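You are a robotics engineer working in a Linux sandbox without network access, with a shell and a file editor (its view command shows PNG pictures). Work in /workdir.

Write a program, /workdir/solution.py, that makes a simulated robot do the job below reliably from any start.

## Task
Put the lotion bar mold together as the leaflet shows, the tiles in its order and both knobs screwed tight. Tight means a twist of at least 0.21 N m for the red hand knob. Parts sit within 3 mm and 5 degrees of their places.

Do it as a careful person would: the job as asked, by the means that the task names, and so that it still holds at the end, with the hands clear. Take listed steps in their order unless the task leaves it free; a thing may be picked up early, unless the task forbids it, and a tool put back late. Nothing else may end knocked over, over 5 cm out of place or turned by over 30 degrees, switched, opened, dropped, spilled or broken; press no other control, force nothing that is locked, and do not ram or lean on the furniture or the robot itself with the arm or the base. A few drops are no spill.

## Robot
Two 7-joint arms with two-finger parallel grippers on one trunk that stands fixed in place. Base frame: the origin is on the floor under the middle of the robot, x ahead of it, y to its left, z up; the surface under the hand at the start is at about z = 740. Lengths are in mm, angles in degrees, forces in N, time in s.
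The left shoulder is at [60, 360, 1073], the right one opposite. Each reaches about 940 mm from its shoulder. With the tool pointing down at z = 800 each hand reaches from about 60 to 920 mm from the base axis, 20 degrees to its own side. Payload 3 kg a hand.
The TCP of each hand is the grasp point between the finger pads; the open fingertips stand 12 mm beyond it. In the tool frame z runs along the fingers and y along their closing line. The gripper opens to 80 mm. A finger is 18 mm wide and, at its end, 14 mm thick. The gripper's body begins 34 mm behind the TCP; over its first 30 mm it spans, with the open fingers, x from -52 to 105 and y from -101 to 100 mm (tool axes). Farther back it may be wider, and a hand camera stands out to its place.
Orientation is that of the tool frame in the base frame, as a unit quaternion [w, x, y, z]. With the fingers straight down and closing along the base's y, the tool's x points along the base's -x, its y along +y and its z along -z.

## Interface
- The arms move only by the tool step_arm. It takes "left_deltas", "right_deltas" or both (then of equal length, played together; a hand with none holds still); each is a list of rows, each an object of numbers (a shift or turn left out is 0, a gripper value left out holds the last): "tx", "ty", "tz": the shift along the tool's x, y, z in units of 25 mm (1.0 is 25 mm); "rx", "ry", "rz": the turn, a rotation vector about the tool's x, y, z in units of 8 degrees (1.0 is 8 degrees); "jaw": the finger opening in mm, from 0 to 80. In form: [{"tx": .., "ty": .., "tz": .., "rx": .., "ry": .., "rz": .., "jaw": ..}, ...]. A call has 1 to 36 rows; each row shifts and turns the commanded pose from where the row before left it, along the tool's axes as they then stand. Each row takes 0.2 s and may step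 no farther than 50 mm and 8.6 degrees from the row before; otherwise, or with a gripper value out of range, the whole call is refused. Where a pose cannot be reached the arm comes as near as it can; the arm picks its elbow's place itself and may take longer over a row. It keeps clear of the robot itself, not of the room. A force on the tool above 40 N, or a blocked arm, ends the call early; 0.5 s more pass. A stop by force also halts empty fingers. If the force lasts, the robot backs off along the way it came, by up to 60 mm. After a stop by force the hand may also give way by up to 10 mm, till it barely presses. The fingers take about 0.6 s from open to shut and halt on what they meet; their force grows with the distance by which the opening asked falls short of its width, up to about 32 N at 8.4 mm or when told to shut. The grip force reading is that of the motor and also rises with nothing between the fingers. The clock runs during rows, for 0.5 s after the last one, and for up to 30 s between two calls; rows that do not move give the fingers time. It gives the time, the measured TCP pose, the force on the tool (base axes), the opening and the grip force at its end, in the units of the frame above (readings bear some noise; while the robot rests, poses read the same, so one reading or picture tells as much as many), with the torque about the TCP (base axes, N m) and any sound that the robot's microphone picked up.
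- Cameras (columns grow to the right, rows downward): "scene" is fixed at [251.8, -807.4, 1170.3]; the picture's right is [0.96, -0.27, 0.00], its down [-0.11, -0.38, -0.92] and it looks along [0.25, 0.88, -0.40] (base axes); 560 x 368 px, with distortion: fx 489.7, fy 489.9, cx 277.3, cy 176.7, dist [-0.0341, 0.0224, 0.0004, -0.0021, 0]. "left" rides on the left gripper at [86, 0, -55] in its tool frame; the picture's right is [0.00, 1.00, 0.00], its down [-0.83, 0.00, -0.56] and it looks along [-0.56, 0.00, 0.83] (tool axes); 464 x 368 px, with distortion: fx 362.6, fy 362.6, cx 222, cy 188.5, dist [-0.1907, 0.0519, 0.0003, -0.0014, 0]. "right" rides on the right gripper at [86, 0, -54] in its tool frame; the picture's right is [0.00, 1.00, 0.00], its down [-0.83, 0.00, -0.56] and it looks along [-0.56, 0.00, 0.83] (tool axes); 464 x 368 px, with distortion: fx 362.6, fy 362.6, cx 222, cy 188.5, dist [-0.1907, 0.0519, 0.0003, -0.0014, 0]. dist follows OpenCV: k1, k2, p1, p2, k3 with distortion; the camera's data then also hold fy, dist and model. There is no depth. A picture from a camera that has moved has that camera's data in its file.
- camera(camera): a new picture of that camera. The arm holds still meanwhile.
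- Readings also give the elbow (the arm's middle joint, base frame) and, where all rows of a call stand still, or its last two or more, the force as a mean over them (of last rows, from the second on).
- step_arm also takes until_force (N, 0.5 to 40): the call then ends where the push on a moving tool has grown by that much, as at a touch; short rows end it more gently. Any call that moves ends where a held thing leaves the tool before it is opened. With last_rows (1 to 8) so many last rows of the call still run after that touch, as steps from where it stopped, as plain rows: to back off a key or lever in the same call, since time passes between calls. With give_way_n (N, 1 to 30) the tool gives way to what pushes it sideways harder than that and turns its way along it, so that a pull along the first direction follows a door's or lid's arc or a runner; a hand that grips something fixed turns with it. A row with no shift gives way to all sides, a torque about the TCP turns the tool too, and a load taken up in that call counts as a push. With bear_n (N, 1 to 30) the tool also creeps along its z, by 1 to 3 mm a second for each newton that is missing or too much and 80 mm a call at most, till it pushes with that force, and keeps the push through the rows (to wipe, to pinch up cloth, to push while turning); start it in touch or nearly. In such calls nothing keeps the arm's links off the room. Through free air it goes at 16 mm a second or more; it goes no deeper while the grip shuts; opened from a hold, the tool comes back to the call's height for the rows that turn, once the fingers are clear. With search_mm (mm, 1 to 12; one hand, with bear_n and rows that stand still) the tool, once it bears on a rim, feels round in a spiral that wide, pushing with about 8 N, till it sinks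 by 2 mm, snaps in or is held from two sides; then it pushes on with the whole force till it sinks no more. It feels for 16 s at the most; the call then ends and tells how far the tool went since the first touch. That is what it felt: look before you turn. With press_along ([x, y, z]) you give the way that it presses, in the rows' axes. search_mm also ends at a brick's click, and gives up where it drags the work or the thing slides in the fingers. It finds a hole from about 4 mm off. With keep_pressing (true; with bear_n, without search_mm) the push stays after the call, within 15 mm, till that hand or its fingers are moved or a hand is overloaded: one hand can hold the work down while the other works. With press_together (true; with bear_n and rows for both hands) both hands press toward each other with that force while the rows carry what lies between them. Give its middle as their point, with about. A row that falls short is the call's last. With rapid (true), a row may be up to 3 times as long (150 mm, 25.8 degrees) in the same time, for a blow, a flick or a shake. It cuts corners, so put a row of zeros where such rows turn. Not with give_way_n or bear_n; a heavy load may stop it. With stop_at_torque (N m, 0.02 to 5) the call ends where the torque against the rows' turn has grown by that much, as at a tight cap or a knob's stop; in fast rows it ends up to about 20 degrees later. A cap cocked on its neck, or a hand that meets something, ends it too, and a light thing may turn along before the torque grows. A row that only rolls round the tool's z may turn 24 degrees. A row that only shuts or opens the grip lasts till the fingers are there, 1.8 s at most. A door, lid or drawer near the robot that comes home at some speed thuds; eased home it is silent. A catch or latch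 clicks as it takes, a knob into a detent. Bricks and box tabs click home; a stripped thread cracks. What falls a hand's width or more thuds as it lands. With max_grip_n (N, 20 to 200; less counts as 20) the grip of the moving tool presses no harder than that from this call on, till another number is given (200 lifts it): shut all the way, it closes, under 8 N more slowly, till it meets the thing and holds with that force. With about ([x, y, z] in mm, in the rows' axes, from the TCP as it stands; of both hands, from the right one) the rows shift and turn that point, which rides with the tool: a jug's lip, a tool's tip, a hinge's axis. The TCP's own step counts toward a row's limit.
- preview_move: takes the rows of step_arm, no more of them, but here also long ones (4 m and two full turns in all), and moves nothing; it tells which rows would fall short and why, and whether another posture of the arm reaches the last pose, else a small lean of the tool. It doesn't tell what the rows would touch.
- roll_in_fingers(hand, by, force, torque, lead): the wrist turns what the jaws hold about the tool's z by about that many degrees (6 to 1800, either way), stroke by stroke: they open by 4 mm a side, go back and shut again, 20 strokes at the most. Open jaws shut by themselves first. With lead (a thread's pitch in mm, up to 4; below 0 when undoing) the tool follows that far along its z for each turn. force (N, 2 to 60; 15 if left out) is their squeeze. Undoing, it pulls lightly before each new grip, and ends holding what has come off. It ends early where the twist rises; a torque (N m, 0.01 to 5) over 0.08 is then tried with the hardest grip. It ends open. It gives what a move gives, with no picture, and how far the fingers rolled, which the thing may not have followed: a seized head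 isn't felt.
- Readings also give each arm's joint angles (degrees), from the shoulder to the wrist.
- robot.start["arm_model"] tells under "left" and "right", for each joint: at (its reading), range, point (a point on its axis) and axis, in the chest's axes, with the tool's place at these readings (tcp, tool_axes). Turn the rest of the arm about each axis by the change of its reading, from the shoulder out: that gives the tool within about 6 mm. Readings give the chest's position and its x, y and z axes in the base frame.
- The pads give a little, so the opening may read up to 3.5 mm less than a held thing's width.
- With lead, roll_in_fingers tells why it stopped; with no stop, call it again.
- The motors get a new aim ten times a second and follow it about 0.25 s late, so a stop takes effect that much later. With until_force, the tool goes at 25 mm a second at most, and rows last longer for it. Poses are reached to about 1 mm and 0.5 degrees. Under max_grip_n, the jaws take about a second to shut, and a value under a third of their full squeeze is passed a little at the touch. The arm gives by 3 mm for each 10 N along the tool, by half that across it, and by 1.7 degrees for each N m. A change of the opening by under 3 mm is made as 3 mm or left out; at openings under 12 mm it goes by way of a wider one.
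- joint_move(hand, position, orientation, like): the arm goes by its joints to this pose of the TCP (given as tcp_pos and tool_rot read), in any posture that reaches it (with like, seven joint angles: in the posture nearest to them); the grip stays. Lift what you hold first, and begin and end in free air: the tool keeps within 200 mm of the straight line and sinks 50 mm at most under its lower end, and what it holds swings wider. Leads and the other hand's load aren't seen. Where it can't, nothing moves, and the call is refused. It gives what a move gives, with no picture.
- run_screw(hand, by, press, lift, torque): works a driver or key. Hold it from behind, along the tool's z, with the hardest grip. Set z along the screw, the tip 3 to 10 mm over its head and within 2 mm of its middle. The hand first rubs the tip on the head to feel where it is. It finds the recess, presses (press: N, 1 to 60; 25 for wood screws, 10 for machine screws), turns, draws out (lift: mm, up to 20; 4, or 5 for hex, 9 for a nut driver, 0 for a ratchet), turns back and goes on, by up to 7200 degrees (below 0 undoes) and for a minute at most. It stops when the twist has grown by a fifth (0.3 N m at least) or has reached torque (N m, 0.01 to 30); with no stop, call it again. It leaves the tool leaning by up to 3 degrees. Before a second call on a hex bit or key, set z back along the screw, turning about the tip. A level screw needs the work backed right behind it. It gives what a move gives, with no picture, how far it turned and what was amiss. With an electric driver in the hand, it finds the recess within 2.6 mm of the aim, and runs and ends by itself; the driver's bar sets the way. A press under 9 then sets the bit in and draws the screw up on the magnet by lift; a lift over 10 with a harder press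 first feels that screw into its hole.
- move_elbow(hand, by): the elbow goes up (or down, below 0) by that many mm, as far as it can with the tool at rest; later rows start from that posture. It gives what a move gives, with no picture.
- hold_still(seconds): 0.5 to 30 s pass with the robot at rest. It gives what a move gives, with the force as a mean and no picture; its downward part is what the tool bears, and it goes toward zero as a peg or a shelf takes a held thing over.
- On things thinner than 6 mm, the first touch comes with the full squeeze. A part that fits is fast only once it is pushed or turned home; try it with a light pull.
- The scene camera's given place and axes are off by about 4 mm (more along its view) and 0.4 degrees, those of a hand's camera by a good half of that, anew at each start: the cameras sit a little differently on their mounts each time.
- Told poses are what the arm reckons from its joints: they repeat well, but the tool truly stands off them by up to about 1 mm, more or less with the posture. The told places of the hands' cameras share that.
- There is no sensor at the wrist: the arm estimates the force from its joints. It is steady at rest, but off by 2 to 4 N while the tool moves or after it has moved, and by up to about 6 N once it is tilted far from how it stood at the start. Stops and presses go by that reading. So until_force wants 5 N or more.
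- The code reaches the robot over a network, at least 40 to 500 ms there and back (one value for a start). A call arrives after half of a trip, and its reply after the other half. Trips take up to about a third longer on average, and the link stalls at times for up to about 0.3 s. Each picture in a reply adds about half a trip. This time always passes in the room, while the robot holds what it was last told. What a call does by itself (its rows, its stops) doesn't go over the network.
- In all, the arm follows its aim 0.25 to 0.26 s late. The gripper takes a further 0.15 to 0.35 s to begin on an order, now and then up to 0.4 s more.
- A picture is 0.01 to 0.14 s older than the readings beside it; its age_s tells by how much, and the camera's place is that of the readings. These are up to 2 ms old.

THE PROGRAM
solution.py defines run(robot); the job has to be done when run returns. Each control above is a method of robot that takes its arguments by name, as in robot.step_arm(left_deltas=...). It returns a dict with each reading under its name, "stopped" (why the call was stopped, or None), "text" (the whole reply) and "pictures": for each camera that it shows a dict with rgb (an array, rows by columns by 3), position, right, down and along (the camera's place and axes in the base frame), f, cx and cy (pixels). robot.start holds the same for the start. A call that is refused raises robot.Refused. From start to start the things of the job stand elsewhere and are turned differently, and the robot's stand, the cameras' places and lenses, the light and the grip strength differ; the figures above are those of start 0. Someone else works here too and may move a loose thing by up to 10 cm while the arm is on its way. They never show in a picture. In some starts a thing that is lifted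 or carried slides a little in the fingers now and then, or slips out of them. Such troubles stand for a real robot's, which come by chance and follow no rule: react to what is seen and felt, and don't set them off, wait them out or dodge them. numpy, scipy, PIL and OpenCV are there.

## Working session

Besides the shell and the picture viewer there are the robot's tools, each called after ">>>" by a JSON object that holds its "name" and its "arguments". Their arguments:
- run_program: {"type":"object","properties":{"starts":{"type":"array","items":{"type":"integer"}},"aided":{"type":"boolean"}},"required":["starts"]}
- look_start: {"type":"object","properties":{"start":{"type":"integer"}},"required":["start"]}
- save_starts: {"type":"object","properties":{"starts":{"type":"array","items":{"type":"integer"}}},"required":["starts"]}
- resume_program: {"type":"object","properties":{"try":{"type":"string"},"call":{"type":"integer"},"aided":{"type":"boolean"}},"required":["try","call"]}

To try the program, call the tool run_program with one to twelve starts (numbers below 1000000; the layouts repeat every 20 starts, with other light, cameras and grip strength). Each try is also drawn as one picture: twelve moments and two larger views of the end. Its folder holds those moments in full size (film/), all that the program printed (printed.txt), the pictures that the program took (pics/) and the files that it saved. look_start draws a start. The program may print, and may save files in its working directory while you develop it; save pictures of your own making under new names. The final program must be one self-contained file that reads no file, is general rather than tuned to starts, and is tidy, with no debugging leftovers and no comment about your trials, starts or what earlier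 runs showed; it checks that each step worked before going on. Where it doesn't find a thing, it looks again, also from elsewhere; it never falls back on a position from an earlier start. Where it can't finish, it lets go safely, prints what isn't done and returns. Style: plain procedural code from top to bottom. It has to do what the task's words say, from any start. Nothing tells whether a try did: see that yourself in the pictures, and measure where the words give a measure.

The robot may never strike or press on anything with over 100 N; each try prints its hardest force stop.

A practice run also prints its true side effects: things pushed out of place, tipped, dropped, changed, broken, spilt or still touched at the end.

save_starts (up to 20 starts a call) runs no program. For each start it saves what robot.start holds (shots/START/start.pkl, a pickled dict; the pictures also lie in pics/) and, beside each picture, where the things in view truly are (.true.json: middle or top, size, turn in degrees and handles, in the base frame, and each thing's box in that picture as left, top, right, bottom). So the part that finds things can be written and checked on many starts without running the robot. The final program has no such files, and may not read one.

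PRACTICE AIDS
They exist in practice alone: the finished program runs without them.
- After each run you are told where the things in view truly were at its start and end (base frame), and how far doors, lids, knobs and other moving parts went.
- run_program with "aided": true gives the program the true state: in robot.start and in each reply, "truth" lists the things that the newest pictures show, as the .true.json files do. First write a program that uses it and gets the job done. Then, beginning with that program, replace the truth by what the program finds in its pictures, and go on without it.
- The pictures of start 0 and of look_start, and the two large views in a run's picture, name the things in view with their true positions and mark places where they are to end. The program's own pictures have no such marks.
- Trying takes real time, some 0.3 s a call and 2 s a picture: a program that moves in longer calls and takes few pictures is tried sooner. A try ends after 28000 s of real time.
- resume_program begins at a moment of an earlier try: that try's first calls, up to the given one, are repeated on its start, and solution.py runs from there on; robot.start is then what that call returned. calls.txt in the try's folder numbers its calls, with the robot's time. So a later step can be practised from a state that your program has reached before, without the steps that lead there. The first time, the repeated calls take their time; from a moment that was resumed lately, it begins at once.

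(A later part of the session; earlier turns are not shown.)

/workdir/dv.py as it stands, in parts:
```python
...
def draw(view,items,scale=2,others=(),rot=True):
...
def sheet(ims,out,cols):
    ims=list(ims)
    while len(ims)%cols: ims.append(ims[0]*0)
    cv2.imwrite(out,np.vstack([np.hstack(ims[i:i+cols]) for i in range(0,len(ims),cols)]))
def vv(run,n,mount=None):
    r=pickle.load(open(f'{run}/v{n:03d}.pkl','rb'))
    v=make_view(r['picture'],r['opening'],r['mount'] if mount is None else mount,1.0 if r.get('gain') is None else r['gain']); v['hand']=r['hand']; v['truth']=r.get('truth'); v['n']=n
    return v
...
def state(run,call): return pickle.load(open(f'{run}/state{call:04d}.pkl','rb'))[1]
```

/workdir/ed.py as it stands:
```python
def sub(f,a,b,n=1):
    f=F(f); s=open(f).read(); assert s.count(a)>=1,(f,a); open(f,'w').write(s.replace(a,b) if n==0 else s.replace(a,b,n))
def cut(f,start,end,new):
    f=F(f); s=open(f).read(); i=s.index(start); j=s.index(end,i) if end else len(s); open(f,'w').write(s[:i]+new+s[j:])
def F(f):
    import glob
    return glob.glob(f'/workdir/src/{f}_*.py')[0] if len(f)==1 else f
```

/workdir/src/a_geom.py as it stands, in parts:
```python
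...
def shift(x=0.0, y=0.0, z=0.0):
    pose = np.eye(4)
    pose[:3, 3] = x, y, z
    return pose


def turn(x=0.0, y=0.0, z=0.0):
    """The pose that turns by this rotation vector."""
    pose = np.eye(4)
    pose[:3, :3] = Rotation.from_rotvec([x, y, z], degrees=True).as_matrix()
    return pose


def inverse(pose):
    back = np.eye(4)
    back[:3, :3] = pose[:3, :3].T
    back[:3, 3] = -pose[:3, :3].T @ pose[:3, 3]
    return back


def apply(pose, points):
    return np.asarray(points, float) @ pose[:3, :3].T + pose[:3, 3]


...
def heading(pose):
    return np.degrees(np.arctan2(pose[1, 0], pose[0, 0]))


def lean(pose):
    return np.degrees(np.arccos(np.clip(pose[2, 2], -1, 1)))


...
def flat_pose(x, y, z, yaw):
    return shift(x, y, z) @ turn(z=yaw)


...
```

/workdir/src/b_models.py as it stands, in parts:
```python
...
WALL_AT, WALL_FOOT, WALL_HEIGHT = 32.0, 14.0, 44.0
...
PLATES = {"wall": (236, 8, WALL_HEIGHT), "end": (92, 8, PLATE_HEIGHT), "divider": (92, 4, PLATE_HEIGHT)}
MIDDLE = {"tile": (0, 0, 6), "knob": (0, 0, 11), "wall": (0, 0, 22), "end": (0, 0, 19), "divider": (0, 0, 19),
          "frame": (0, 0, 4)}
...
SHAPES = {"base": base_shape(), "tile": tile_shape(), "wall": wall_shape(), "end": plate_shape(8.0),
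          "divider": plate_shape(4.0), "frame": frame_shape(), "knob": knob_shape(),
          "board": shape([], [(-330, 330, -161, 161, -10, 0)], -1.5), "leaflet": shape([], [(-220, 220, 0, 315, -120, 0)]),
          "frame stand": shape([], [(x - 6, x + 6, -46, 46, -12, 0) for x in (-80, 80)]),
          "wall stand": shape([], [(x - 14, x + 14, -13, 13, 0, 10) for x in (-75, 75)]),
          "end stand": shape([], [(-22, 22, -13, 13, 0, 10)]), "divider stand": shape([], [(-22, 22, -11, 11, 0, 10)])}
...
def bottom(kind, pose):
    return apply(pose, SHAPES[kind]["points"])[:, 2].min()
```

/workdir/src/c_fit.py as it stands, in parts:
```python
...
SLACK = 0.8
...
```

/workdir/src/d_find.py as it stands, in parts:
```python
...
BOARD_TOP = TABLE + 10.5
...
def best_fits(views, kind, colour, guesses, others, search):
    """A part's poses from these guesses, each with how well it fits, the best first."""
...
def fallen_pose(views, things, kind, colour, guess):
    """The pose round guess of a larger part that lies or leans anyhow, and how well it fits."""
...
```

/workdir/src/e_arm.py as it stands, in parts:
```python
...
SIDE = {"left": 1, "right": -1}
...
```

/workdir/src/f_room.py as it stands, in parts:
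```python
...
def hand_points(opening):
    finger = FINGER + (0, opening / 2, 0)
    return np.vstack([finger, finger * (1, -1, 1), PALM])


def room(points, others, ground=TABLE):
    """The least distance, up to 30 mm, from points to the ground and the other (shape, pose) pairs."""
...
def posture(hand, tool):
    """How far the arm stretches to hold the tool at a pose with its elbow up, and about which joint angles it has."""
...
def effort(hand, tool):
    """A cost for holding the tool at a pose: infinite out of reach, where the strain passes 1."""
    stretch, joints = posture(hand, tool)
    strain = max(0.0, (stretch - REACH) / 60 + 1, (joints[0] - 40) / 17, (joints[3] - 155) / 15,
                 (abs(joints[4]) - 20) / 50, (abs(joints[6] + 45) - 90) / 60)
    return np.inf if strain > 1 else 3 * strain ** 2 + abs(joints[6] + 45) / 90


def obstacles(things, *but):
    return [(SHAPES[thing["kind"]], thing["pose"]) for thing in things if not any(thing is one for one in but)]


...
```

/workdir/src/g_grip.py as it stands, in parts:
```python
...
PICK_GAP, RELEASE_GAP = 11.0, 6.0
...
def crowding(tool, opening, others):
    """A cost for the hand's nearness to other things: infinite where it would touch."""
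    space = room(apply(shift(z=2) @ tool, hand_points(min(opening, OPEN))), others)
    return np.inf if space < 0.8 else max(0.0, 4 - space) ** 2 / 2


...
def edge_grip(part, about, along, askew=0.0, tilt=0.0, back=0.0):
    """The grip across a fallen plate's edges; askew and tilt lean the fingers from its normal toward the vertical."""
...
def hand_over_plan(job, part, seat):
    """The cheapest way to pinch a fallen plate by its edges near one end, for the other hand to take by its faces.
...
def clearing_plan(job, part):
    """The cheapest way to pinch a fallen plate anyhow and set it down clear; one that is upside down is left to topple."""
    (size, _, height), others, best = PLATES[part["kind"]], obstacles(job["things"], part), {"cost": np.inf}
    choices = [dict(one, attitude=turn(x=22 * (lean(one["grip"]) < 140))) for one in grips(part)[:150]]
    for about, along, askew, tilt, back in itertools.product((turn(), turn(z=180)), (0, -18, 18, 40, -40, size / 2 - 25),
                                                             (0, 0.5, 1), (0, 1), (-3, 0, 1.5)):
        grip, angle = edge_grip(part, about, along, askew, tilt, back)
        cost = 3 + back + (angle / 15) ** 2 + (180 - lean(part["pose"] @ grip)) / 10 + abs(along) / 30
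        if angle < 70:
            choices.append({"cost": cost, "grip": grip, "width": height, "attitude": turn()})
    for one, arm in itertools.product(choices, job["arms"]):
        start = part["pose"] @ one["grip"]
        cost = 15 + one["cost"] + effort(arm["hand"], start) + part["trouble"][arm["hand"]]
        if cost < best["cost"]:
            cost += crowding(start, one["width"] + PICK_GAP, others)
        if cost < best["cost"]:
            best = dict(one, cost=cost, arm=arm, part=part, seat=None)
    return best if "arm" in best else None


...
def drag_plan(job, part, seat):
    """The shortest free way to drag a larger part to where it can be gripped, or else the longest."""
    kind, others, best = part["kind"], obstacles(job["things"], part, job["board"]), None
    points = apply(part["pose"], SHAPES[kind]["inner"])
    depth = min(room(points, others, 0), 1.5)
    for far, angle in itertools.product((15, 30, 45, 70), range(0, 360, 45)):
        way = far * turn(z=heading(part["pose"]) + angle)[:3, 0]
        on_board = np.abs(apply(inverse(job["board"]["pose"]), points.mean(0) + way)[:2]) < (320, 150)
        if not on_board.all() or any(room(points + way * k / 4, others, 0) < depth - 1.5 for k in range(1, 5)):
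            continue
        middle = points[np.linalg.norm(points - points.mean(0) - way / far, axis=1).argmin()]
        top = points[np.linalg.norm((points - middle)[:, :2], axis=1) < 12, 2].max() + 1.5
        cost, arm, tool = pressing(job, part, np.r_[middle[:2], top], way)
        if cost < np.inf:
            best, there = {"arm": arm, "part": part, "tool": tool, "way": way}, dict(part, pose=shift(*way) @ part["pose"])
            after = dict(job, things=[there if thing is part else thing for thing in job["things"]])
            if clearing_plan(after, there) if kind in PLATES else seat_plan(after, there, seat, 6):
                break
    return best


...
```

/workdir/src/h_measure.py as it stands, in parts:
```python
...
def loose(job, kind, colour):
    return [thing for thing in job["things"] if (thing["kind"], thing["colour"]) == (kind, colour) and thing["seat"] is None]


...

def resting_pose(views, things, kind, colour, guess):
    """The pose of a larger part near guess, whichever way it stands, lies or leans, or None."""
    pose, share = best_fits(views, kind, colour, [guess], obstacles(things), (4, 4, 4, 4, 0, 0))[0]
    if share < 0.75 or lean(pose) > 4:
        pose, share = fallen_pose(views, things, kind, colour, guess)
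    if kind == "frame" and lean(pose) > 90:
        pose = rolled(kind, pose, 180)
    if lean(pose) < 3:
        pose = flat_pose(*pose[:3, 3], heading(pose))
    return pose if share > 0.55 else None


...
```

```bash
cd /workdir && ls runs | tail -5 && cat lr.sh && cat dv.py && grep -n "FOUND\|FALLEN\|INSPECT\|CHOOSE\|PRESS\|SET_DOWN\|FREE_SPOT\|PICK" runs/036_start1015/log.txt | cut -c1-260 | head -70
```

```text
031_start1012
031_start1013
031_start1014
031_start1015
036_start1015
#!/bin/bash
# usage: lr.sh RUNDIR FROMCALL TOCALL [grep pattern] [width]
awk -F'[][ ]' -v a=$2 -v b=$3 '$2>=a && $2<=b' runs/$1/log.txt | grep -v "fit [a-z]* \[[0-9]*, " | sed -E 's/elb \[[^]]*\] (q7 [-0-9.]*|q \[[^]]*\])//; s/ +/ /g' | grep -E "${4:-.}" | cut -c1-${5:-200}
import glob,pickle,json,sys,time
for f in sorted(glob.glob('/workdir/src/[a-z]_*.py')): exec(compile(open(f).read(),f,'exec'))
np.set_printoptions(suppress=True,linewidth=200,precision=2)
def lv(run,n,mount=None):
    r=pickle.load(open(f'{run}/{n}.pkl','rb')); h,p=list(r['pictures'].items())[0]
    return make_view(p,r['read'][h+'_width'] if 'read' in r else 80,MOUNT if mount is None else mount)
def draw(view,items,scale=2,others=(),rot=True):
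    im=cv2.resize(view['rgb'].astype(np.uint8)[:,:,::-1],None,fx=scale,fy=scale,interpolation=cv2.INTER_CUBIC)
    for i,(form,pose) in enumerate(items):
        pr=edge_probes(view,form,pose,[o for j,o in enumerate(items) if j!=i]+list(others),3)
        if not len(pr['points']): continue
        off,w=nearest_edges(pr,1.5)
        for p,o,ww in zip(pr['pixels'],off,w):
            q=(p+0.5)*scale-0.5
            cv2.circle(im,(int(q[0]*16),int(q[1]*16)),14,(0,255,0) if abs(o)<0.8 and ww>0.2 else (0,0,255),-1,cv2.LINE_AA,4)
    return cv2.rotate(im,cv2.ROTATE_180) if rot else im
def sheet(ims,out,cols):
    ims=list(ims)
    while len(ims)%cols: ims.append(ims[0]*0)
    cv2.imwrite(out,np.vstack([np.hstack(ims[i:i+cols]) for i in range(0,len(ims),cols)]))
def vv(run,n,mount=None):
    r=pickle.load(open(f'{run}/v{n:03d}.pkl','rb'))
    v=make_view(r['picture'],r['opening'],r['mount'] if mount is None else mount,1.0 if r.get('gain') is None else r['gain']); v['hand']=r['hand']; v['truth']=r.get('truth'); v['n']=n
    return v
def survey_views(run):
    out=[]
    for ns in ((0,1,2,3),(4,5,6,7)):
        raw=[vv(run,n) for n in ns]; m=camera_mount(raw); g=white_balance(raw)
        for n in ns:
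            r=pickle.load(open(f'{run}/v{n:03d}.pkl','rb')); v=make_view(r['picture'],r['opening'],m,g); v['gain']=g; out.append(v)
    return out
def truth(s):
    T={}
    for f in glob.glob(f'/workdir/shots/{s%20}/pics/*.true.json'):
        d=json.load(open(f))
        for t in (d if isinstance(d,list) else d['things']):
            if t['centre'] not in [u['centre'] for u in T.get(t['name'],[])]: T.setdefault(t['name'],[]).append(t)
    return T
def srun(s): return f'/workdir/runs/{"008" if s<30 else "009"}_start{s}'
def fits(run):
    f=open(run+'/fits.pkl','rb'); out=[]
    while True:
        try: out.append(pickle.load(f))
        except EOFError: return out
def form_of(k): return SHAPES[k]
def state(run,call): return pickle.load(open(f'{run}/state{call:04d}.pkl','rb'))[1]
44:[418 646s] FOUND dark frame [674  -9 762]; teal end [ 669 -255  750]; teal end [ 454 -255  750]; pale divider [ 541 -255  750]; pale divider [ 497 -255  750]; pale divider [ 583 -255  750]; pale divider [ 626 -255  750]; red knob [472 185 748]; red knob [38
45:[418 646s] FALLEN_POSE   wall pale <[481.  -10.  740.5] h90.0 l0.0> -> [<[467.3  -9.1 761.1] h89.9 l98.9> 0.64] (10.7s)
46:[418 646s] FALLEN_POSE   wall pale <[497.  -20.  773.5] h90.0 l0.0> -> [<[467.1  -9.8 761.8] h90.0 l97.7> 0.66] (9.4s)
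47:[418 646s] FALLEN_POSE   wall pale <[389.  118.  740.5] h90.0 l0.0> -> [<[372.5 105.  741.8] h89.4 l47.5> 0.24] (8.2s)
78:[422 680s] FALLEN_POSE [ ]  wall pale <[467.1  -9.8 761.8] h90.0 l97.7> -> [<[468.6 -11.6 771.3] h90.1 l110.5> 0.85] (4.8s)
79:[422 680s] INSPECT  pale wall <[468.6 -11.6 771.3] h90.1 l110.5> -> True (5.2s)
80:[422 680s] FIND_FALLEN   wall pale -> True (34.4s)
82:[422 680s] CHOOSE -> None (1.0s)
91:[429 709s] PRESS  right <[487.5 -13.8 783.9] h-89.9 l180.0> 12 8 [  0.08 -70.     0.  ] -> None (0.0s)
137:[470 756s] FOUND dark frame [674  -9 762]; teal end [ 454 -254  750]; teal end [ 669 -255  750]; pale divider [ 540 -254  750]; pale divider [ 626 -254  750]; pale divider [ 498 -254  750]; pale divider [ 583 -254  750]; red knob [472 185 749]; red knob [3
138:[470 756s] FALLEN_POSE   wall pale <[482.  -77.  740.5] h90.0 l0.0> -> [<[469.4 -76.5 759.6] h90.3 l94.7> 0.67] (13.6s)
139:[470 756s] FALLEN_POSE   wall pale <[388.   17.  740.5] h90.0 l0.0> -> [<[371.9  14.8 738.3] h90.1 l42.4> 0.33] (8.4s)
140:[470 756s] FALLEN_POSE   wall pale <[493.  -69.  773.5] h90.0 l0.0> -> [<[469.4 -76.7 758.9] h90.2 l92.6> 0.63] (13.0s)
171:[474 790s] FALLEN_POSE [ ]  wall pale <[469.4 -76.5 759.6] h90.3 l94.7> -> [<[468.7 -78.5 771.4] h90.3 l110.5> 0.76] (5.7s)
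172:[474 790s] INSPECT  pale wall <[468.7 -78.5 771.4] h90.3 l110.5> -> True (6.2s)
173:[474 790s] FIND_FALLEN   wall pale -> True (42.1s)
175:[474 790s] CHOOSE -> PLAN pale wall <[468.7 -78.5 771.4] h90.3 l110.5> right cost 24.8 grip <[-93.   -2.   22.7] h-180.0 l69.5> w44.0 tilt 0 seat None (1.1s)
186:[482 807s] PICK -> held (0.3s)
187:[482 807s] FREE_SPOT  right <[0. 0. 0.] h0.0 l0.0> -> <[578.5 147.5 759.9] h-150.0 l180.0> (12.9s)
192:[485 828s] SET_DOWN  right 44.00 <[0. 0. 0.] h0.0 l0.0> -> None (13.0s)
239:[526 876s] FOUND dark frame [675  -8 762]; pale wall [609 -16 762]; teal end [ 454 -255  750]; teal end [ 669 -254  750]; pale divider [ 583 -254  750]; pale divider [ 497 -255  750]; pale divider [ 626 -254  750]; pale divider [ 540 -255  750]; red knob [
271:[530 889s] FALLEN_POSE [ ]  wall pale <[609.  -16.4 761.5] h88.5 l0.5> -> [<[595.9 -18.  766.2] h89.2 l15.5> 0.86] (5.1s)
272:[530 889s] INSPECT  pale wall <[595.9 -18.  766.2] h89.2 l15.5> -> True (5.6s)
273:[530 889s] CHOOSE -> None (3.1s)
286:[541 918s] PRESS  left <[601.3 -15.8 820.4] h89.2 l180.0> 12 8 [-10.47  10.75   0.  ] -> None (0.0s)
331:[580 967s] FOUND dark frame [675  -8 762]; pale wall [608 -15 760]; teal end [ 669 -255  750]; teal end [ 454 -254  750]; pale divider [ 583 -254  750]; pale divider [ 626 -255  750]; pale divider [ 540 -255  750]; pale divider [ 497 -255  750]; red knob [
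363:[584 982s] FALLEN_POSE [ ]  wall pale <[608.2 -15.  760. ] h89.2 l0.2> -> [<[596.5 -17.4 766.5] h89.2 l15.3> 0.85] (5.4s)
364:[584 982s] INSPECT  pale wall <[596.5 -17.4 766.5] h89.2 l15.3> -> True (5.9s)
365:[584 982s] CHOOSE -> None (3.5s)
378:[595 1021s] PRESS  left <[601.8 -19.6 820.7] h89.2 l180.0> 12 8 [ 20.93 -21.49   0.  ] -> None (0.1s)
423:[634 1070s] FOUND dark frame [674  -9 762]; pale wall [612 -16 760]; teal end [ 455 -255  750]; teal end [ 669 -254  750]; pale divider [ 584 -254  750]; pale divider [ 498 -254  750]; pale divider [ 540 -254  750]; pale divider [ 626 -254  750]; red knob 
455:[638 1084s] FALLEN_POSE [ ]  wall pale <[612.  -16.3 760.3] h90.0 l0.3> -> [<[608.6  26.3 807.8] h89.6 l164.7> 0.42] (5.6s)
456:[638 1084s] INSPECT  pale wall <[612.  -16.3 760.3] h90.0 l0.3> -> False (6.2s)
457:[638 1084s] CHOOSE -> None (0.0s)
503:[678 1139s] FOUND dark frame [673  -9 762]; teal end [ 454 -255  750]; teal end [ 669 -255  750]; pale divider [ 497 -255  750]; pale divider [ 626 -255  750]; pale divider [ 540 -255  750]; pale divider [ 583 -255  750]; red knob [472 185 748]; red knob [
504:[678 1139s] FALLEN_POSE   wall pale <[658.1 197.3 773.5] h32.0 l0.0> -> [<[668.6 195.7 799.1] h31.3 l172.4> 0.83] (15.9s)
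505:[678 1139s] FALLEN_POSE   wall pale <[666.4 191.7 740.5] h30.0 l0.0> -> [<[668.6 195.6 799.1] h31.3 l172.4> 0.83] (15.9s)
506:[678 1139s] FALLEN_POSE   wall pale <[619.   -8.  740.5] h90.0 l0.0> -> [<[604.8 -16.  762.8] h89.0 l3.9> 0.82] (13.1s)
541:[686 1181s] FALLEN_POSE [ ]  wall pale <[668.6 195.6 799.1] h31.3 l172.4> -> [<[669.  193.6 801.9] h31.6 l173.0> 0.95] (5.9s)
542:[686 1181s] INSPECT  pale wall <[669.  193.6 801.9] h31.6 l173.0> -> True (6.5s)
543:[686 1181s] FIND_FALLEN   wall pale -> True (52.5s)
544:[686 1181s] CHOOSE -> PLAN pale wall <[669.  193.6 801.9] h31.6 l173.0> left cost 15.7 grip <[-1.7  0.   9.4] h0.0 l7.5> w8 tilt 22 seat None (0.1s)
555:[694 1197s] PICK -> held (0.3s)
556:[694 1197s] FREE_SPOT  left <[0. 0. 0.] h0.0 l22.0> -> <[572.  255.3 797.4] h180.0 l158.0> (1.3s)
566:[699 1209s] SET_DOWN  left 8 <[0. 0. 0.] h0.0 l22.0> -> None (1.5s)
611:[738 1258s] FOUND dark frame [675  -8 762]; teal end [ 454 -254  750]; teal end [ 669 -255  750]; pale divider [ 497 -254  750]; pale divider [ 540 -254  750]; pale divider [ 626 -254  750]; pale divider [ 583 -254  750]; red knob [473 185 748]; red knob [
612:[738 1258s] FALLEN_POSE   wall pale <[574.9 251.1 740.5] h178.0 l0.0> -> [<[575.  221.8 752.9] h177.5 l82.9> 0.71] (12.5s)
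613:[738 1258s] FALLEN_POSE   wall pale <[389.   17.  740.5] h90.0 l0.0> -> [<[372.8  17.3 736.5] h89.7 l46.8> 0.27] (10.7s)
614:[738 1258s] FALLEN_POSE   wall pale <[611.  -12.  773.5] h90.0 l0.0> -> [<[607.9 -14.9 805.8] h89.1 l163.9> 0.64] (10.1s)
649:[746 1299s] FALLEN_POSE [ ]  wall pale <[575.  221.8 752.9] h177.5 l82.9> -> [<[576.  221.2 757.5] h177.7 l94.5> 0.77] (5.6s)
650:[746 1299s] INSPECT  pale wall <[576.  221.2 757.5] h177.7 l94.5> -> True (6.2s)
651:[746 1299s] FIND_FALLEN   wall pale -> True (40.6s)
653:[746 1299s] CHOOSE -> PLAN pale wall <[576.  221.2 757.5] h177.7 l94.5> left cost 20.4 grip <[ 0.   8.1 21.4] h-0.0 l85.5> w44.0 tilt 0 seat None (0.5s)
664:[754 1318s] PICK -> held (0.3s)
665:[754 1318s] FREE_SPOT  left <[0. 0. 0.] h0.0 l0.0> -> <[499.9 253.  764.5] h30.0 l180.0> (1.2s)
675:[759 1331s] SET_DOWN  left 44.00 <[0. 0. 0.] h0.0 l0.0> -> None (1.4s)
720:[798 1380s] FOUND dark frame [675  -8 762]; teal end [ 455 -255  750]; teal end [ 669 -254  750]; pale divider [ 541 -254  750]; pale divider [ 498 -255  750]; pale divider [ 584 -254  750]; pale divider [ 626 -254  750]; red knob [474 184 749]; red knob [
721:[798 1380s] FALLEN_POSE   wall pale <[495.1 261.9 740.5] h30.0 l0.0> -> [<[489.  273.2 754.2] h30.0 l81.3> 0.72] (13.7s)
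722:[798 1380s] FALLEN_POSE   wall pale <[388.   17.  740.5] h90.0 l0.0> -> [<[372.8  17.8 742.6] h90.0 l38.0> 0.30] (11.1s)
723:[798 1380s] FALLEN_POSE   wall pale <[497.7 256.8 773.5] h30.0 l0.0> -> [<[488.2 273.1 754. ] h30.0 l82.9> 0.72] (13.6s)
758:[806 1421s] FALLEN_POSE [ ]  wall pale <[489.  273.2 754.2] h30.0 l81.3> -> [<[489.5 270.9 751.6] h30.1 l83.8> 0.83] (5.6s)
759:[806 1421s] INSPECT  pale wall <[489.5 270.9 751.6] h30.1 l83.8> -> True (6.1s)
760:[806 1421s] FIND_FALLEN   wall pale -> True (45.6s)
792:[810 1431s] FALLEN_POSE [ ]  wall pale <[489.5 270.9 751.6] h30.1 l83.8> -> [<[488.9 271.6 751.6] h29.9 l84.2> 0.81] (5.3s)
793:[810 1431s] INSPECT  pale wall <[488.9 271.6 751.6] h29.9 l84.2> -> True (5.8s)
794:[810 1431s] CHOOSE -> PLAN pale wall <[488.9 271.6 751.6] h29.9 l84.2> left cost 25.3 grip <[-0.   7.5 22.8] h-180.0 l95.8> w44.0 tilt 0 seat None (1.3s)
805:[818 1450s] PICK -> held (0.3s)
806:[818 1450s] FREE_SPOT  left <[0. 0. 0.] h0.0 l0.0> -> <[538.2 233.  764.3] h150.0 l180.0> (1.1s)
816:[823 1459s] SET_DOWN  left 44.00 <[0. 0. 0.] h0.0 l0.0> -> None (1.3s)
861:[862 1504s] FOUND dark frame [673  -9 762]; teal end [ 669 -255  750]; teal end [ 454 -255  750]; pale divider [ 583 -255  750]; pale divider [ 540 -255  750]; pale divider [ 626 -255  750]; pale divider [ 497 -255  750]; red knob [472 185 748]; red knob [
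```

```bash
cd /workdir && ./lr.sh 036_start1015 482 531 "look|swing|MEASURE" 120 | head -40; cat ov.py; ls runs/036_start1015 | grep -v "^v" | head -40
```

```text
[487 832s] swing r [ 400. -380. 1060.] miss [-0.38 -0.03 0.18 0.23 0.11 0.11] q [ -3 -37 0 155 0 62 -3]
[489 835s] swing l [ 403.2 282.2 1110. ] miss [-0.03 0.28 -0.3 0.02 -0.15 -0.2 ] q [ 12 -17 1 129 0 96 -1]
[491 836s] look 30
[492 837s] swing l [ 503.2 412.2 1110. ] miss [ 0.07 0.18 -0.5 -0.08 -0.03 0.29] q [ 5 -2 -8 113 -8 96 -15]
[494 839s] look 31
[495 840s] swing l [ 503.2 152.2 1110. ] miss [-0.53 -0.82 -0.1 0.2 -0.06 -0.01] q [ 18 6 6 102 4 99 10]
[497 841s] look 32
[498 843s] swing l [ 533.2 122.2 1060. ] miss [-0.53 -0.22 -0.5 0.01 0.08 0.3 ] q [ 19 0 7 119 1 66 13]
[500 844s] look 33
[501 846s] swing l [ 533.2 372.2 1060. ] miss [-0.43 0.38 -0.3 -0.14 -0.02 -0.15] q [ 0 -9 -1 130 -1 64 -14]
[503 847s] look 34
[504 849s] swing l [ 400. 380. 1060.] miss [-0.46 -0.12 -0.5 -0.11 -0.23 -0. ] q [ -3 -37 -1 155 0 62 -3]
[506 852s] swing r [ 403.2 -117.8 1110. ] miss [-0.05 0.08 0.18 -0.02 -0.26 0.15] q [ 26 -11 1 124 18 89 36]
[509 855s] look 35
[510 857s] swing r [ 503.2 -247.8 1110. ] miss [-0.05 0.88 0.08 0.05 0.09 -0.21] q [ 18 -1 -8 112 11 95 22]
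[512 859s] look 36
[513 860s] swing r [ 503.2 12.2 1110. ] miss [-0.25 0.28 -0.62 -0.23 -0.12 0.21] q [30 16 4 90 19 93 45]
[515 862s] look 37
[516 863s] swing r [ 533.2 42.2 1060. ] miss [-0.25 0.28 0.28 -0.11 0.09 0.08] q [ 36 15 4 100 3 68 52]
[518 864s] look 38
[519 866s] swing r [ 533.2 -207.8 1060. ] miss [-0.15 -0.82 0.18 0.11 0.07 -0.04] q [ 22 -5 -5 126 2 64 29]
[521 867s] look 39
[522 872s] swing r [548.3 -74.1 960. ] miss [-0.53 0.04 -0.42 0.09 0.07 -0.11] q [ 31 11 0 122 0 47 -45]
[524 873s] look 40
[526 876s] look 41
[526 876s] MEASURE_MOLD -> True (2.2s)
[528 886s] look 42
[530 889s] look 43
"""ov.py cols scale start:view ... : views with the last fits drawn"""
from dv import *
cols=int(sys.argv[1]); sc=float(sys.argv[2]); ims=[]
for a in sys.argv[3:]:
    r,n=a.split(':'); n=int(n); r=sorted(glob.glob(f'runs/*_start{r}'))[-1] if '_' not in r else 'runs/'+r
    best={}
    for ns,k,g,(p,s),o,kw in fits(r):
        if n==ns[-1] and (k not in best or s>best[k][1]): best[k]=(p,s,kw.get('form'),[(SHAPES[a],b) for a,b in o if a!='mold'])
    v=vv(r,n); im=draw(v,[],sc,rot=False)
    for k,(p,s,form,o) in best.items():
        form=SHAPES.get(k,form)
        if form is None: continue
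        if p[2,3]<300: p=v['tool']@p
        pr=edge_probes(v,form,p,o,3)
        if not len(pr['points']): continue
        off,w=nearest_edges(pr,1.5)
        for q,o_,ww in zip(pr['pixels'],off,w):
            q=(q+0.5)*sc-0.5
            cv2.circle(im,(int(q[0]*16),int(q[1]*16)),12,((0,255,0) if k!='mold' else (255,255,0)) if abs(o_)<1 and ww>0.3 else ((0,0,255) if k!='mold' else (255,0,255)),-1,cv2.LINE_AA,4)
    im=cv2.rotate(im,cv2.ROTATE_180); cv2.putText(im,a+' '+' '.join(f'{k}{b[1]:.2f}' for k,b in best.items()),(100,18),0,0.55,(0,255,255),2); ims.append(im)
sheet(ims,'tmp/a.png',cols)
calls.txt
film
film.png
fits.pkl
log.txt
pics
printed.txt
solution.py
state0422.pkl
state0474.pkl
state0530.pkl
state0584.pkl
state0638.pkl
state0686.pkl
state0746.pkl
state0810.pkl
state0866.pkl
state0920.pkl
state0978.pkl
state1042.pkl
state1094.pkl
state1158.pkl
state1222.pkl
```

```bash
cd /workdir && python ov.py 3 1.2 036_start1015:40 036_start1015:41 036_start1015:42 036_start1015:43 036_start1015:31 036_start1015:34
```

```text
(no output)
```

View /workdir/tmp/a.png

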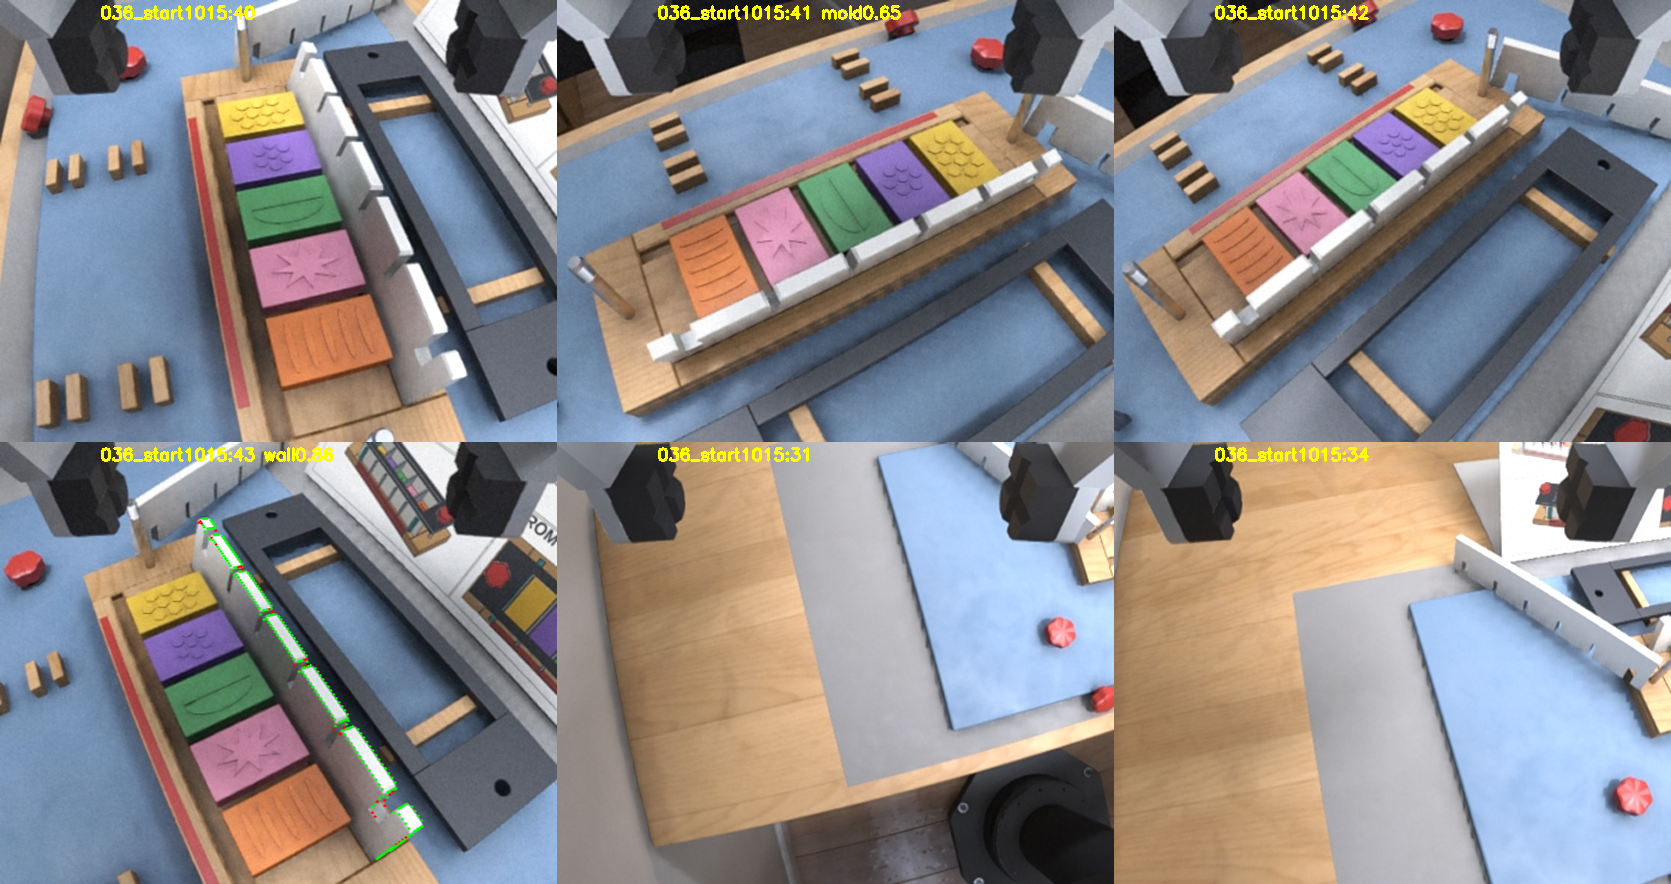

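```bash
cd /workdir && cat > t_ho.py <<'EOF'
from dv import *
job=state('runs/036_start1015',920)
part=loose(job,'wall','pale')[0]; print(part['pose'].round(2), lean(part['pose']), bottom('wall',part['pose']))
seat=shift(0,-WALL_AT,WALL_FOOT)
def why(job,part,seat):
    (_, thickness, height), others = PLATES[part["kind"]], obstacles(job["things"], part)
    for about, (giver, taker), back in itertools.product((turn(), turn(z=180)), itertools.permutations(job["arms"]), (0, -3)):
        grip, take = edge_grip(part, about, 40, back=back)[0], about @ shift(-8, 0, height - 6) @ turn(y=-30) @ turn(x=180)
        start = part["pose"] @ grip
        if np.sign((part["pose"] @ about)[2, 1]) == SIDE[giver["hand"]] or lean(start) < 150: continue
        print(giver['hand'],back,'eff',effort(giver["hand"], start), posture(giver['hand'],start), 'crowd',crowding(start, height + PICK_GAP, others), room(apply(shift(z=2) @ start, hand_points(height+PICK_GAP)), others), [ (effort(taker["hand"], job["base"]["pose"] @ t @ take), crowding(job["base"]["pose"] @ t @ take, thickness + RELEASE_GAP, others)) for t in (seat, seat @ turn(z=180))])
why(job,part,seat)
print(job['board']['pose'])
EOF
python t_ho.py; grep -n "CHOOSE\|INSPECT" runs/036_start1015/log.txt | tail -12 | cut -c1-220; ./lr.sh 036_start1015 910 921 "look" 100
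```

```text
[[  0.01  -0.97   0.25 597.16]
 [  1.     0.01   0.   -18.24]
 [ -0.     0.25   0.97 765.76]
 [  0.     0.     0.     1.  ]] 14.369041536854889 764.8639168554563
[[  0.   -1.    0.  559. ]
 [  1.    0.    0.   -8. ]
 [  0.    0.    1.  750.5]
 [  0.    0.    0.    1. ]]
1229:[1042 1887s] INSPECT  pale wall <[551.8 249.3 751.4] h150.3 l84.1> -> True (6.8s)
1230:[1042 1887s] CHOOSE -> PLAN pale wall <[551.8 249.3 751.4] h150.3 l84.1> left cost 26.3 grip <[-40.   -7.5  22.8] h-0.1 l95.9> w44.0 tilt 0 seat None (1.2s)
1316:[1090 1984s] INSPECT  pale wall <[552.1 249.8 752.5] h150.4 l85.0> -> True (6.3s)
1350:[1094 1995s] INSPECT  pale wall <[551.6 249.4 751.7] h150.3 l84.7> -> True (6.5s)
1351:[1094 1995s] CHOOSE -> PLAN pale wall <[551.6 249.4 751.7] h150.3 l84.7> left cost 24.3 grip <[-0.  -7.8 22.7] h-0.2 l95.3> w44.0 tilt 0 seat None (1.1s)
1456:[1154 2105s] INSPECT  pale wall <[551.7 249.3 752.4] h149.9 l84.8> -> True (6.7s)
1490:[1158 2116s] INSPECT  pale wall <[551.6 249.8 752.2] h149.9 l84.5> -> True (6.8s)
1491:[1158 2116s] CHOOSE -> PLAN pale wall <[551.6 249.8 752.2] h149.9 l84.5> left cost 23.1 grip <[-0.  -7.7 22.7] h-0.2 l95.5> w44.0 tilt 0 seat None (0.9s)
1596:[1218 2230s] INSPECT  pale wall <[552.8 250.3 754.1] h149.8 l86.1> -> True (6.4s)
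1630:[1222 2240s] INSPECT  pale wall <[551.9 249.4 751.9] h149.8 l84.6> -> True (6.6s)
1631:[1222 2240s] CHOOSE -> PLAN pale wall <[551.9 249.4 751.9] h149.8 l84.6> left cost 23.8 grip <[-0.  -7.7 22.7] h-0.1 l95.4> w44.0 tilt 0 seat None (1.0s)
1736:[1282 2358s] INSPECT  pale wall <[552.3 249.3 752.4] h149.9 l84.9> -> True (6.6s)
[911 1614s] look 148
[914 1620s] look 149
[916 1623s] look 150
[918 1634s] look 151
[920 1637s] look 152
```

```bash
cd /workdir && sed -i 's/,920)/,1094)/; s/loose(job,.wall.,.pale.)\[0\]/loose(job,"wall","pale")[-1]/' t_ho.py && python t_ho.py; ./lr.sh 036_start1015 1086 1095 "look" 100; python - <<'EOF'
from dv import *
job=state('runs/036_start1015',1094)
for t in job['things']: print(t['kind'],t['colour'],t['pose'][:3,3].round(),round(heading(t['pose'])),round(lean(t['pose'])),t['seat'] is not None)
EOF
```

```text
[[ -0.87  -0.04  -0.49 551.61]
 [  0.5   -0.08  -0.86 249.35]
 [ -0.    -1.     0.09 751.73]
 [  0.     0.     0.     1.  ]] 84.69702861431169 747.4390738396593
left 0 eff 0.13849258799990688 (393.05864310604517, array([ 14.7 ,  24.8 ,   0.  , 141.33,  18.21,  15.98, -32.54])) crowd inf -2.454511808856523 [(np.float64(0.2134324627476602), 0.0), (np.float64(3.5764556111854304), 0.0)]
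left -3 eff 0.13523473284751553 (393.898789547759, array([ 14.81,  25.32,   0.  , 141.17,  18.59,  15.63, -32.83])) crowd inf -4.905607364807452 [(np.float64(0.2134324627476602), 0.0), (np.float64(3.5764556111854304), 0.0)]
right 0 eff inf (707.2296392238549, array([  48.19,   71.35,    0.  ,   48.46,   -1.42,   65.41, -101.46])) crowd inf -2.1999581105150128 [(np.float64(0.3882311686100529), 0.0), (np.float64(3.4175809635935366), 0.0)]
right -3 eff inf (707.3783263580715, array([  48.19,   71.66,    0.  ,   48.34,   -1.42,   65.22, -101.46])) crowd inf -4.919078122059659 [(np.float64(0.3882311686100529), 0.0), (np.float64(3.4175809635935366), 0.0)]
[[  0.   -1.    0.  559. ]
 [  1.    0.    0.   -8. ]
 [  0.    0.    1.  750.5]
 [  0.    0.    0.    1. ]]
[1088 1981s] look 199
[1090 1984s] look 200
[1092 1992s] look 201
[1094 1995s] look 202
leaflet None [754.  -9. 740.] -91 60 False
board None [559.  -8. 750.] 90 0 False
base None [564. -17. 750.] -91 0 True
frame stand None [675.  -8. 759.] 90 0 False
wall stand None [469. -11. 750.] 90 0 False
wall stand None [421.  -9. 750.] 90 0 False
end stand None [ 454. -255.  750.] 90 0 False
end stand None [ 669. -254.  750.] 90 0 False
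divider stand None [ 541. -255.  750.] 90 0 False
divider stand None [ 627. -254.  750.] 90 0 False
divider stand None [ 498. -255.  750.] 90 0 False
divider stand None [ 584. -254.  750.] 90 0 False
tile yellow [566.  63. 770.] -1 0 True
tile orange [563. -97. 770.] 179 0 True
tile pink [564. -57. 770.] -1 0 True
tile purple [565.  23. 770.] 179 0 True
tile green [565. -17. 770.] -1 0 True
wall pale [596. -17. 764.] 89 0 True
frame dark [675.  -8. 762.] 90 0 False
end teal [ 455. -254.  750.] 90 0 False
end teal [ 669. -254.  750.] 90 0 False
divider pale [ 541. -254.  750.] 90 0 False
divider pale [ 498. -254.  750.] 90 0 False
divider pale [ 583. -254.  750.] 90 0 False
divider pale [ 627. -254.  750.] 90 0 False
knob red [474. 184. 748.] 160 0 False
knob red [390. 148. 743.] 160 0 False
wall pale [552. 249. 752.] 150 85 False
```

```bash
cd /workdir && python ov.py 2 2 036_start1015:201 036_start1015:202
```

```text
(no output)
```

View /workdir/tmp/a.png

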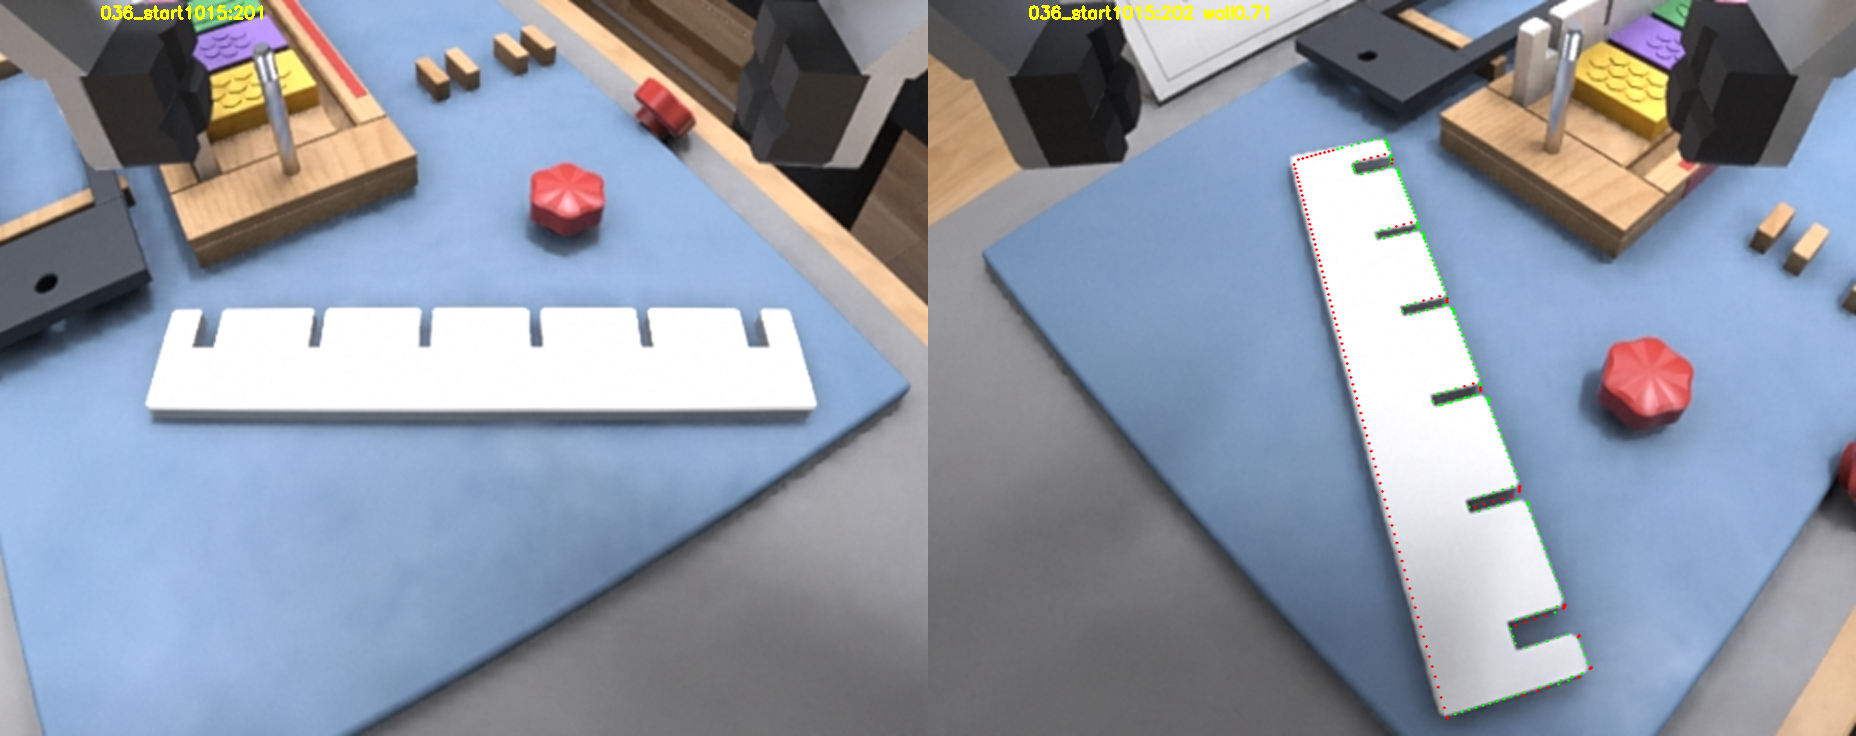

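```bash
cd /workdir && cp -r src src_v36 && python - <<'EOF'
from ed import *
sub('h','''def resting_pose(views, things, kind, colour, guess):
    """The pose of a larger part near guess, whichever way it stands, lies or leans, or None."""
    pose, share = best_fits(views, kind, colour, [guess], obstacles(things), (4, 4, 4, 4, 0, 0))[0]
    if share < 0.75 or lean(pose) > 4:
        pose, share = fallen_pose(views, things, kind, colour, guess)
''','''def laid_flat(kind, pose):
    """A plate's pose, turned and shifted so that its lower face is on the board."""
    middle = pose @ shift(*MIDDLE[kind])
    level = flat_pose(*middle[:2, 3], BOARD_TOP + PLATES[kind][1] / 2, heading(pose))
    return level @ turn(x=90 * np.sign(pose[2, 1])) @ inverse(shift(*MIDDLE[kind]))


def resting_pose(views, things, kind, colour, guess):
    """The pose of a larger part near guess, whichever way it stands, lies or leans, or None."""
    pose, share = best_fits(views, kind, colour, [guess], obstacles(things), (4, 4, 4, 4, 0, 0))[0]
    if share < 0.75 or lean(pose) > 4:
        pose, share = fallen_pose(views, things, kind, colour, guess)
    if kind in PLATES and abs(pose[2, 1]) > 0.98 and apply(pose, MIDDLE[kind])[2] < BOARD_TOP + 9:
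        flat, part_share = fit(views, SHAPES[kind], laid_flat(kind, pose), obstacles(things), (3, 0, 4, 0, 1, 0),
                               (4, 0.3, 4, 0.2, 3, 0.2), shift(*MIDDLE[kind]), SLACK)
        pose = flat if part_share > share - 0.1 else pose
''')
sub('g','(0, -18, 18, 40, -40, size / 2 - 25),\n                                                             (0, 0.5, 1), (0, 1), (-3, 0, 1.5)):','(0, -18, 18, 40, -40),\n                                                             (0, 0.5, 1), (0, 1), (-3, 0, 1.5)):')
sub('g','''    (size, _, height), others, best = PLATES[part["kind"]], obstacles(job["things"], part), {"cost": np.inf}
    choices''','''    height, others, best = PLATES[part["kind"]][2], obstacles(job["things"], part), {"cost": np.inf}
    choices''')
sub('g','itertools.product((15, 30, 45, 70), range(0, 360, 45))','itertools.product((15, 30, 45, 70, 100, 140), range(0, 360, 45))')
sub('g','room(points + way * k / 4, others, 0) < depth - 1.5 for k in range(1, 5)','room(points + way * k / 6, others, 0) < depth - 1.5 for k in range(1, 7)')
EOF
cat > t_flat.py <<'EOF'
from dv import *
run='runs/036_start1015'
job=state(run,1094)
part=loose(job,'wall','pale')[-1]
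rest=[t for t in job['things'] if t is not part]
views=[vv(run,201),vv(run,202)]
_f=fit
def fit(*a,**k):
    r=_f(*a,**k)
    if a[4]==(3,0,4,0,1,0): print('flat',r[1],r[0][:3,3],lean(r[0]))
    return r
import dv; dv.fit=fit
p=dv.resting_pose(views,rest,'wall','pale',part['pose']); print(p,lean(p))
part['pose']=p
print(dv.hand_over_plan(job,part,shift(0,-WALL_AT,WALL_FOOT)) is not None)
sheet([draw(v,[(SHAPES['wall'],p)]) for v in views],'tmp/a.png',2)
EOF
python t_flat.py
```

```text
flat 0.5910290237467019 [552.73 250.51 754.48] 89.9962692916395
[[ -0.87  -0.04  -0.49 551.61]
 [  0.5   -0.08  -0.86 249.4 ]
 [ -0.    -1.     0.09 751.89]
 [  0.     0.     0.     1.  ]] 84.79814395925018
False
```

```bash
cd /workdir && cat >> t_flat.py <<'EOF'
flat,s=_f(views, SHAPES['wall'], laid_flat('wall', p), obstacles(rest), (3, 0, 4, 0, 1, 0),(4, 0.3, 4, 0.2, 3, 0.2), shift(*MIDDLE['wall']), SLACK)
a=[draw(v,[(SHAPES['wall'],q)],4) for q in (flat,p) for v in views]
cv2.imwrite('tmp/a.png',np.vstack([np.hstack([a[0][570:900,250:1000],a[1][1130:1460,900:1650]]),np.hstack([a[2][570:900,250:1000],a[3][1130:1460,900:1650]])]))
EOF
python t_flat.py >/dev/null
```

```text
(no output)
```

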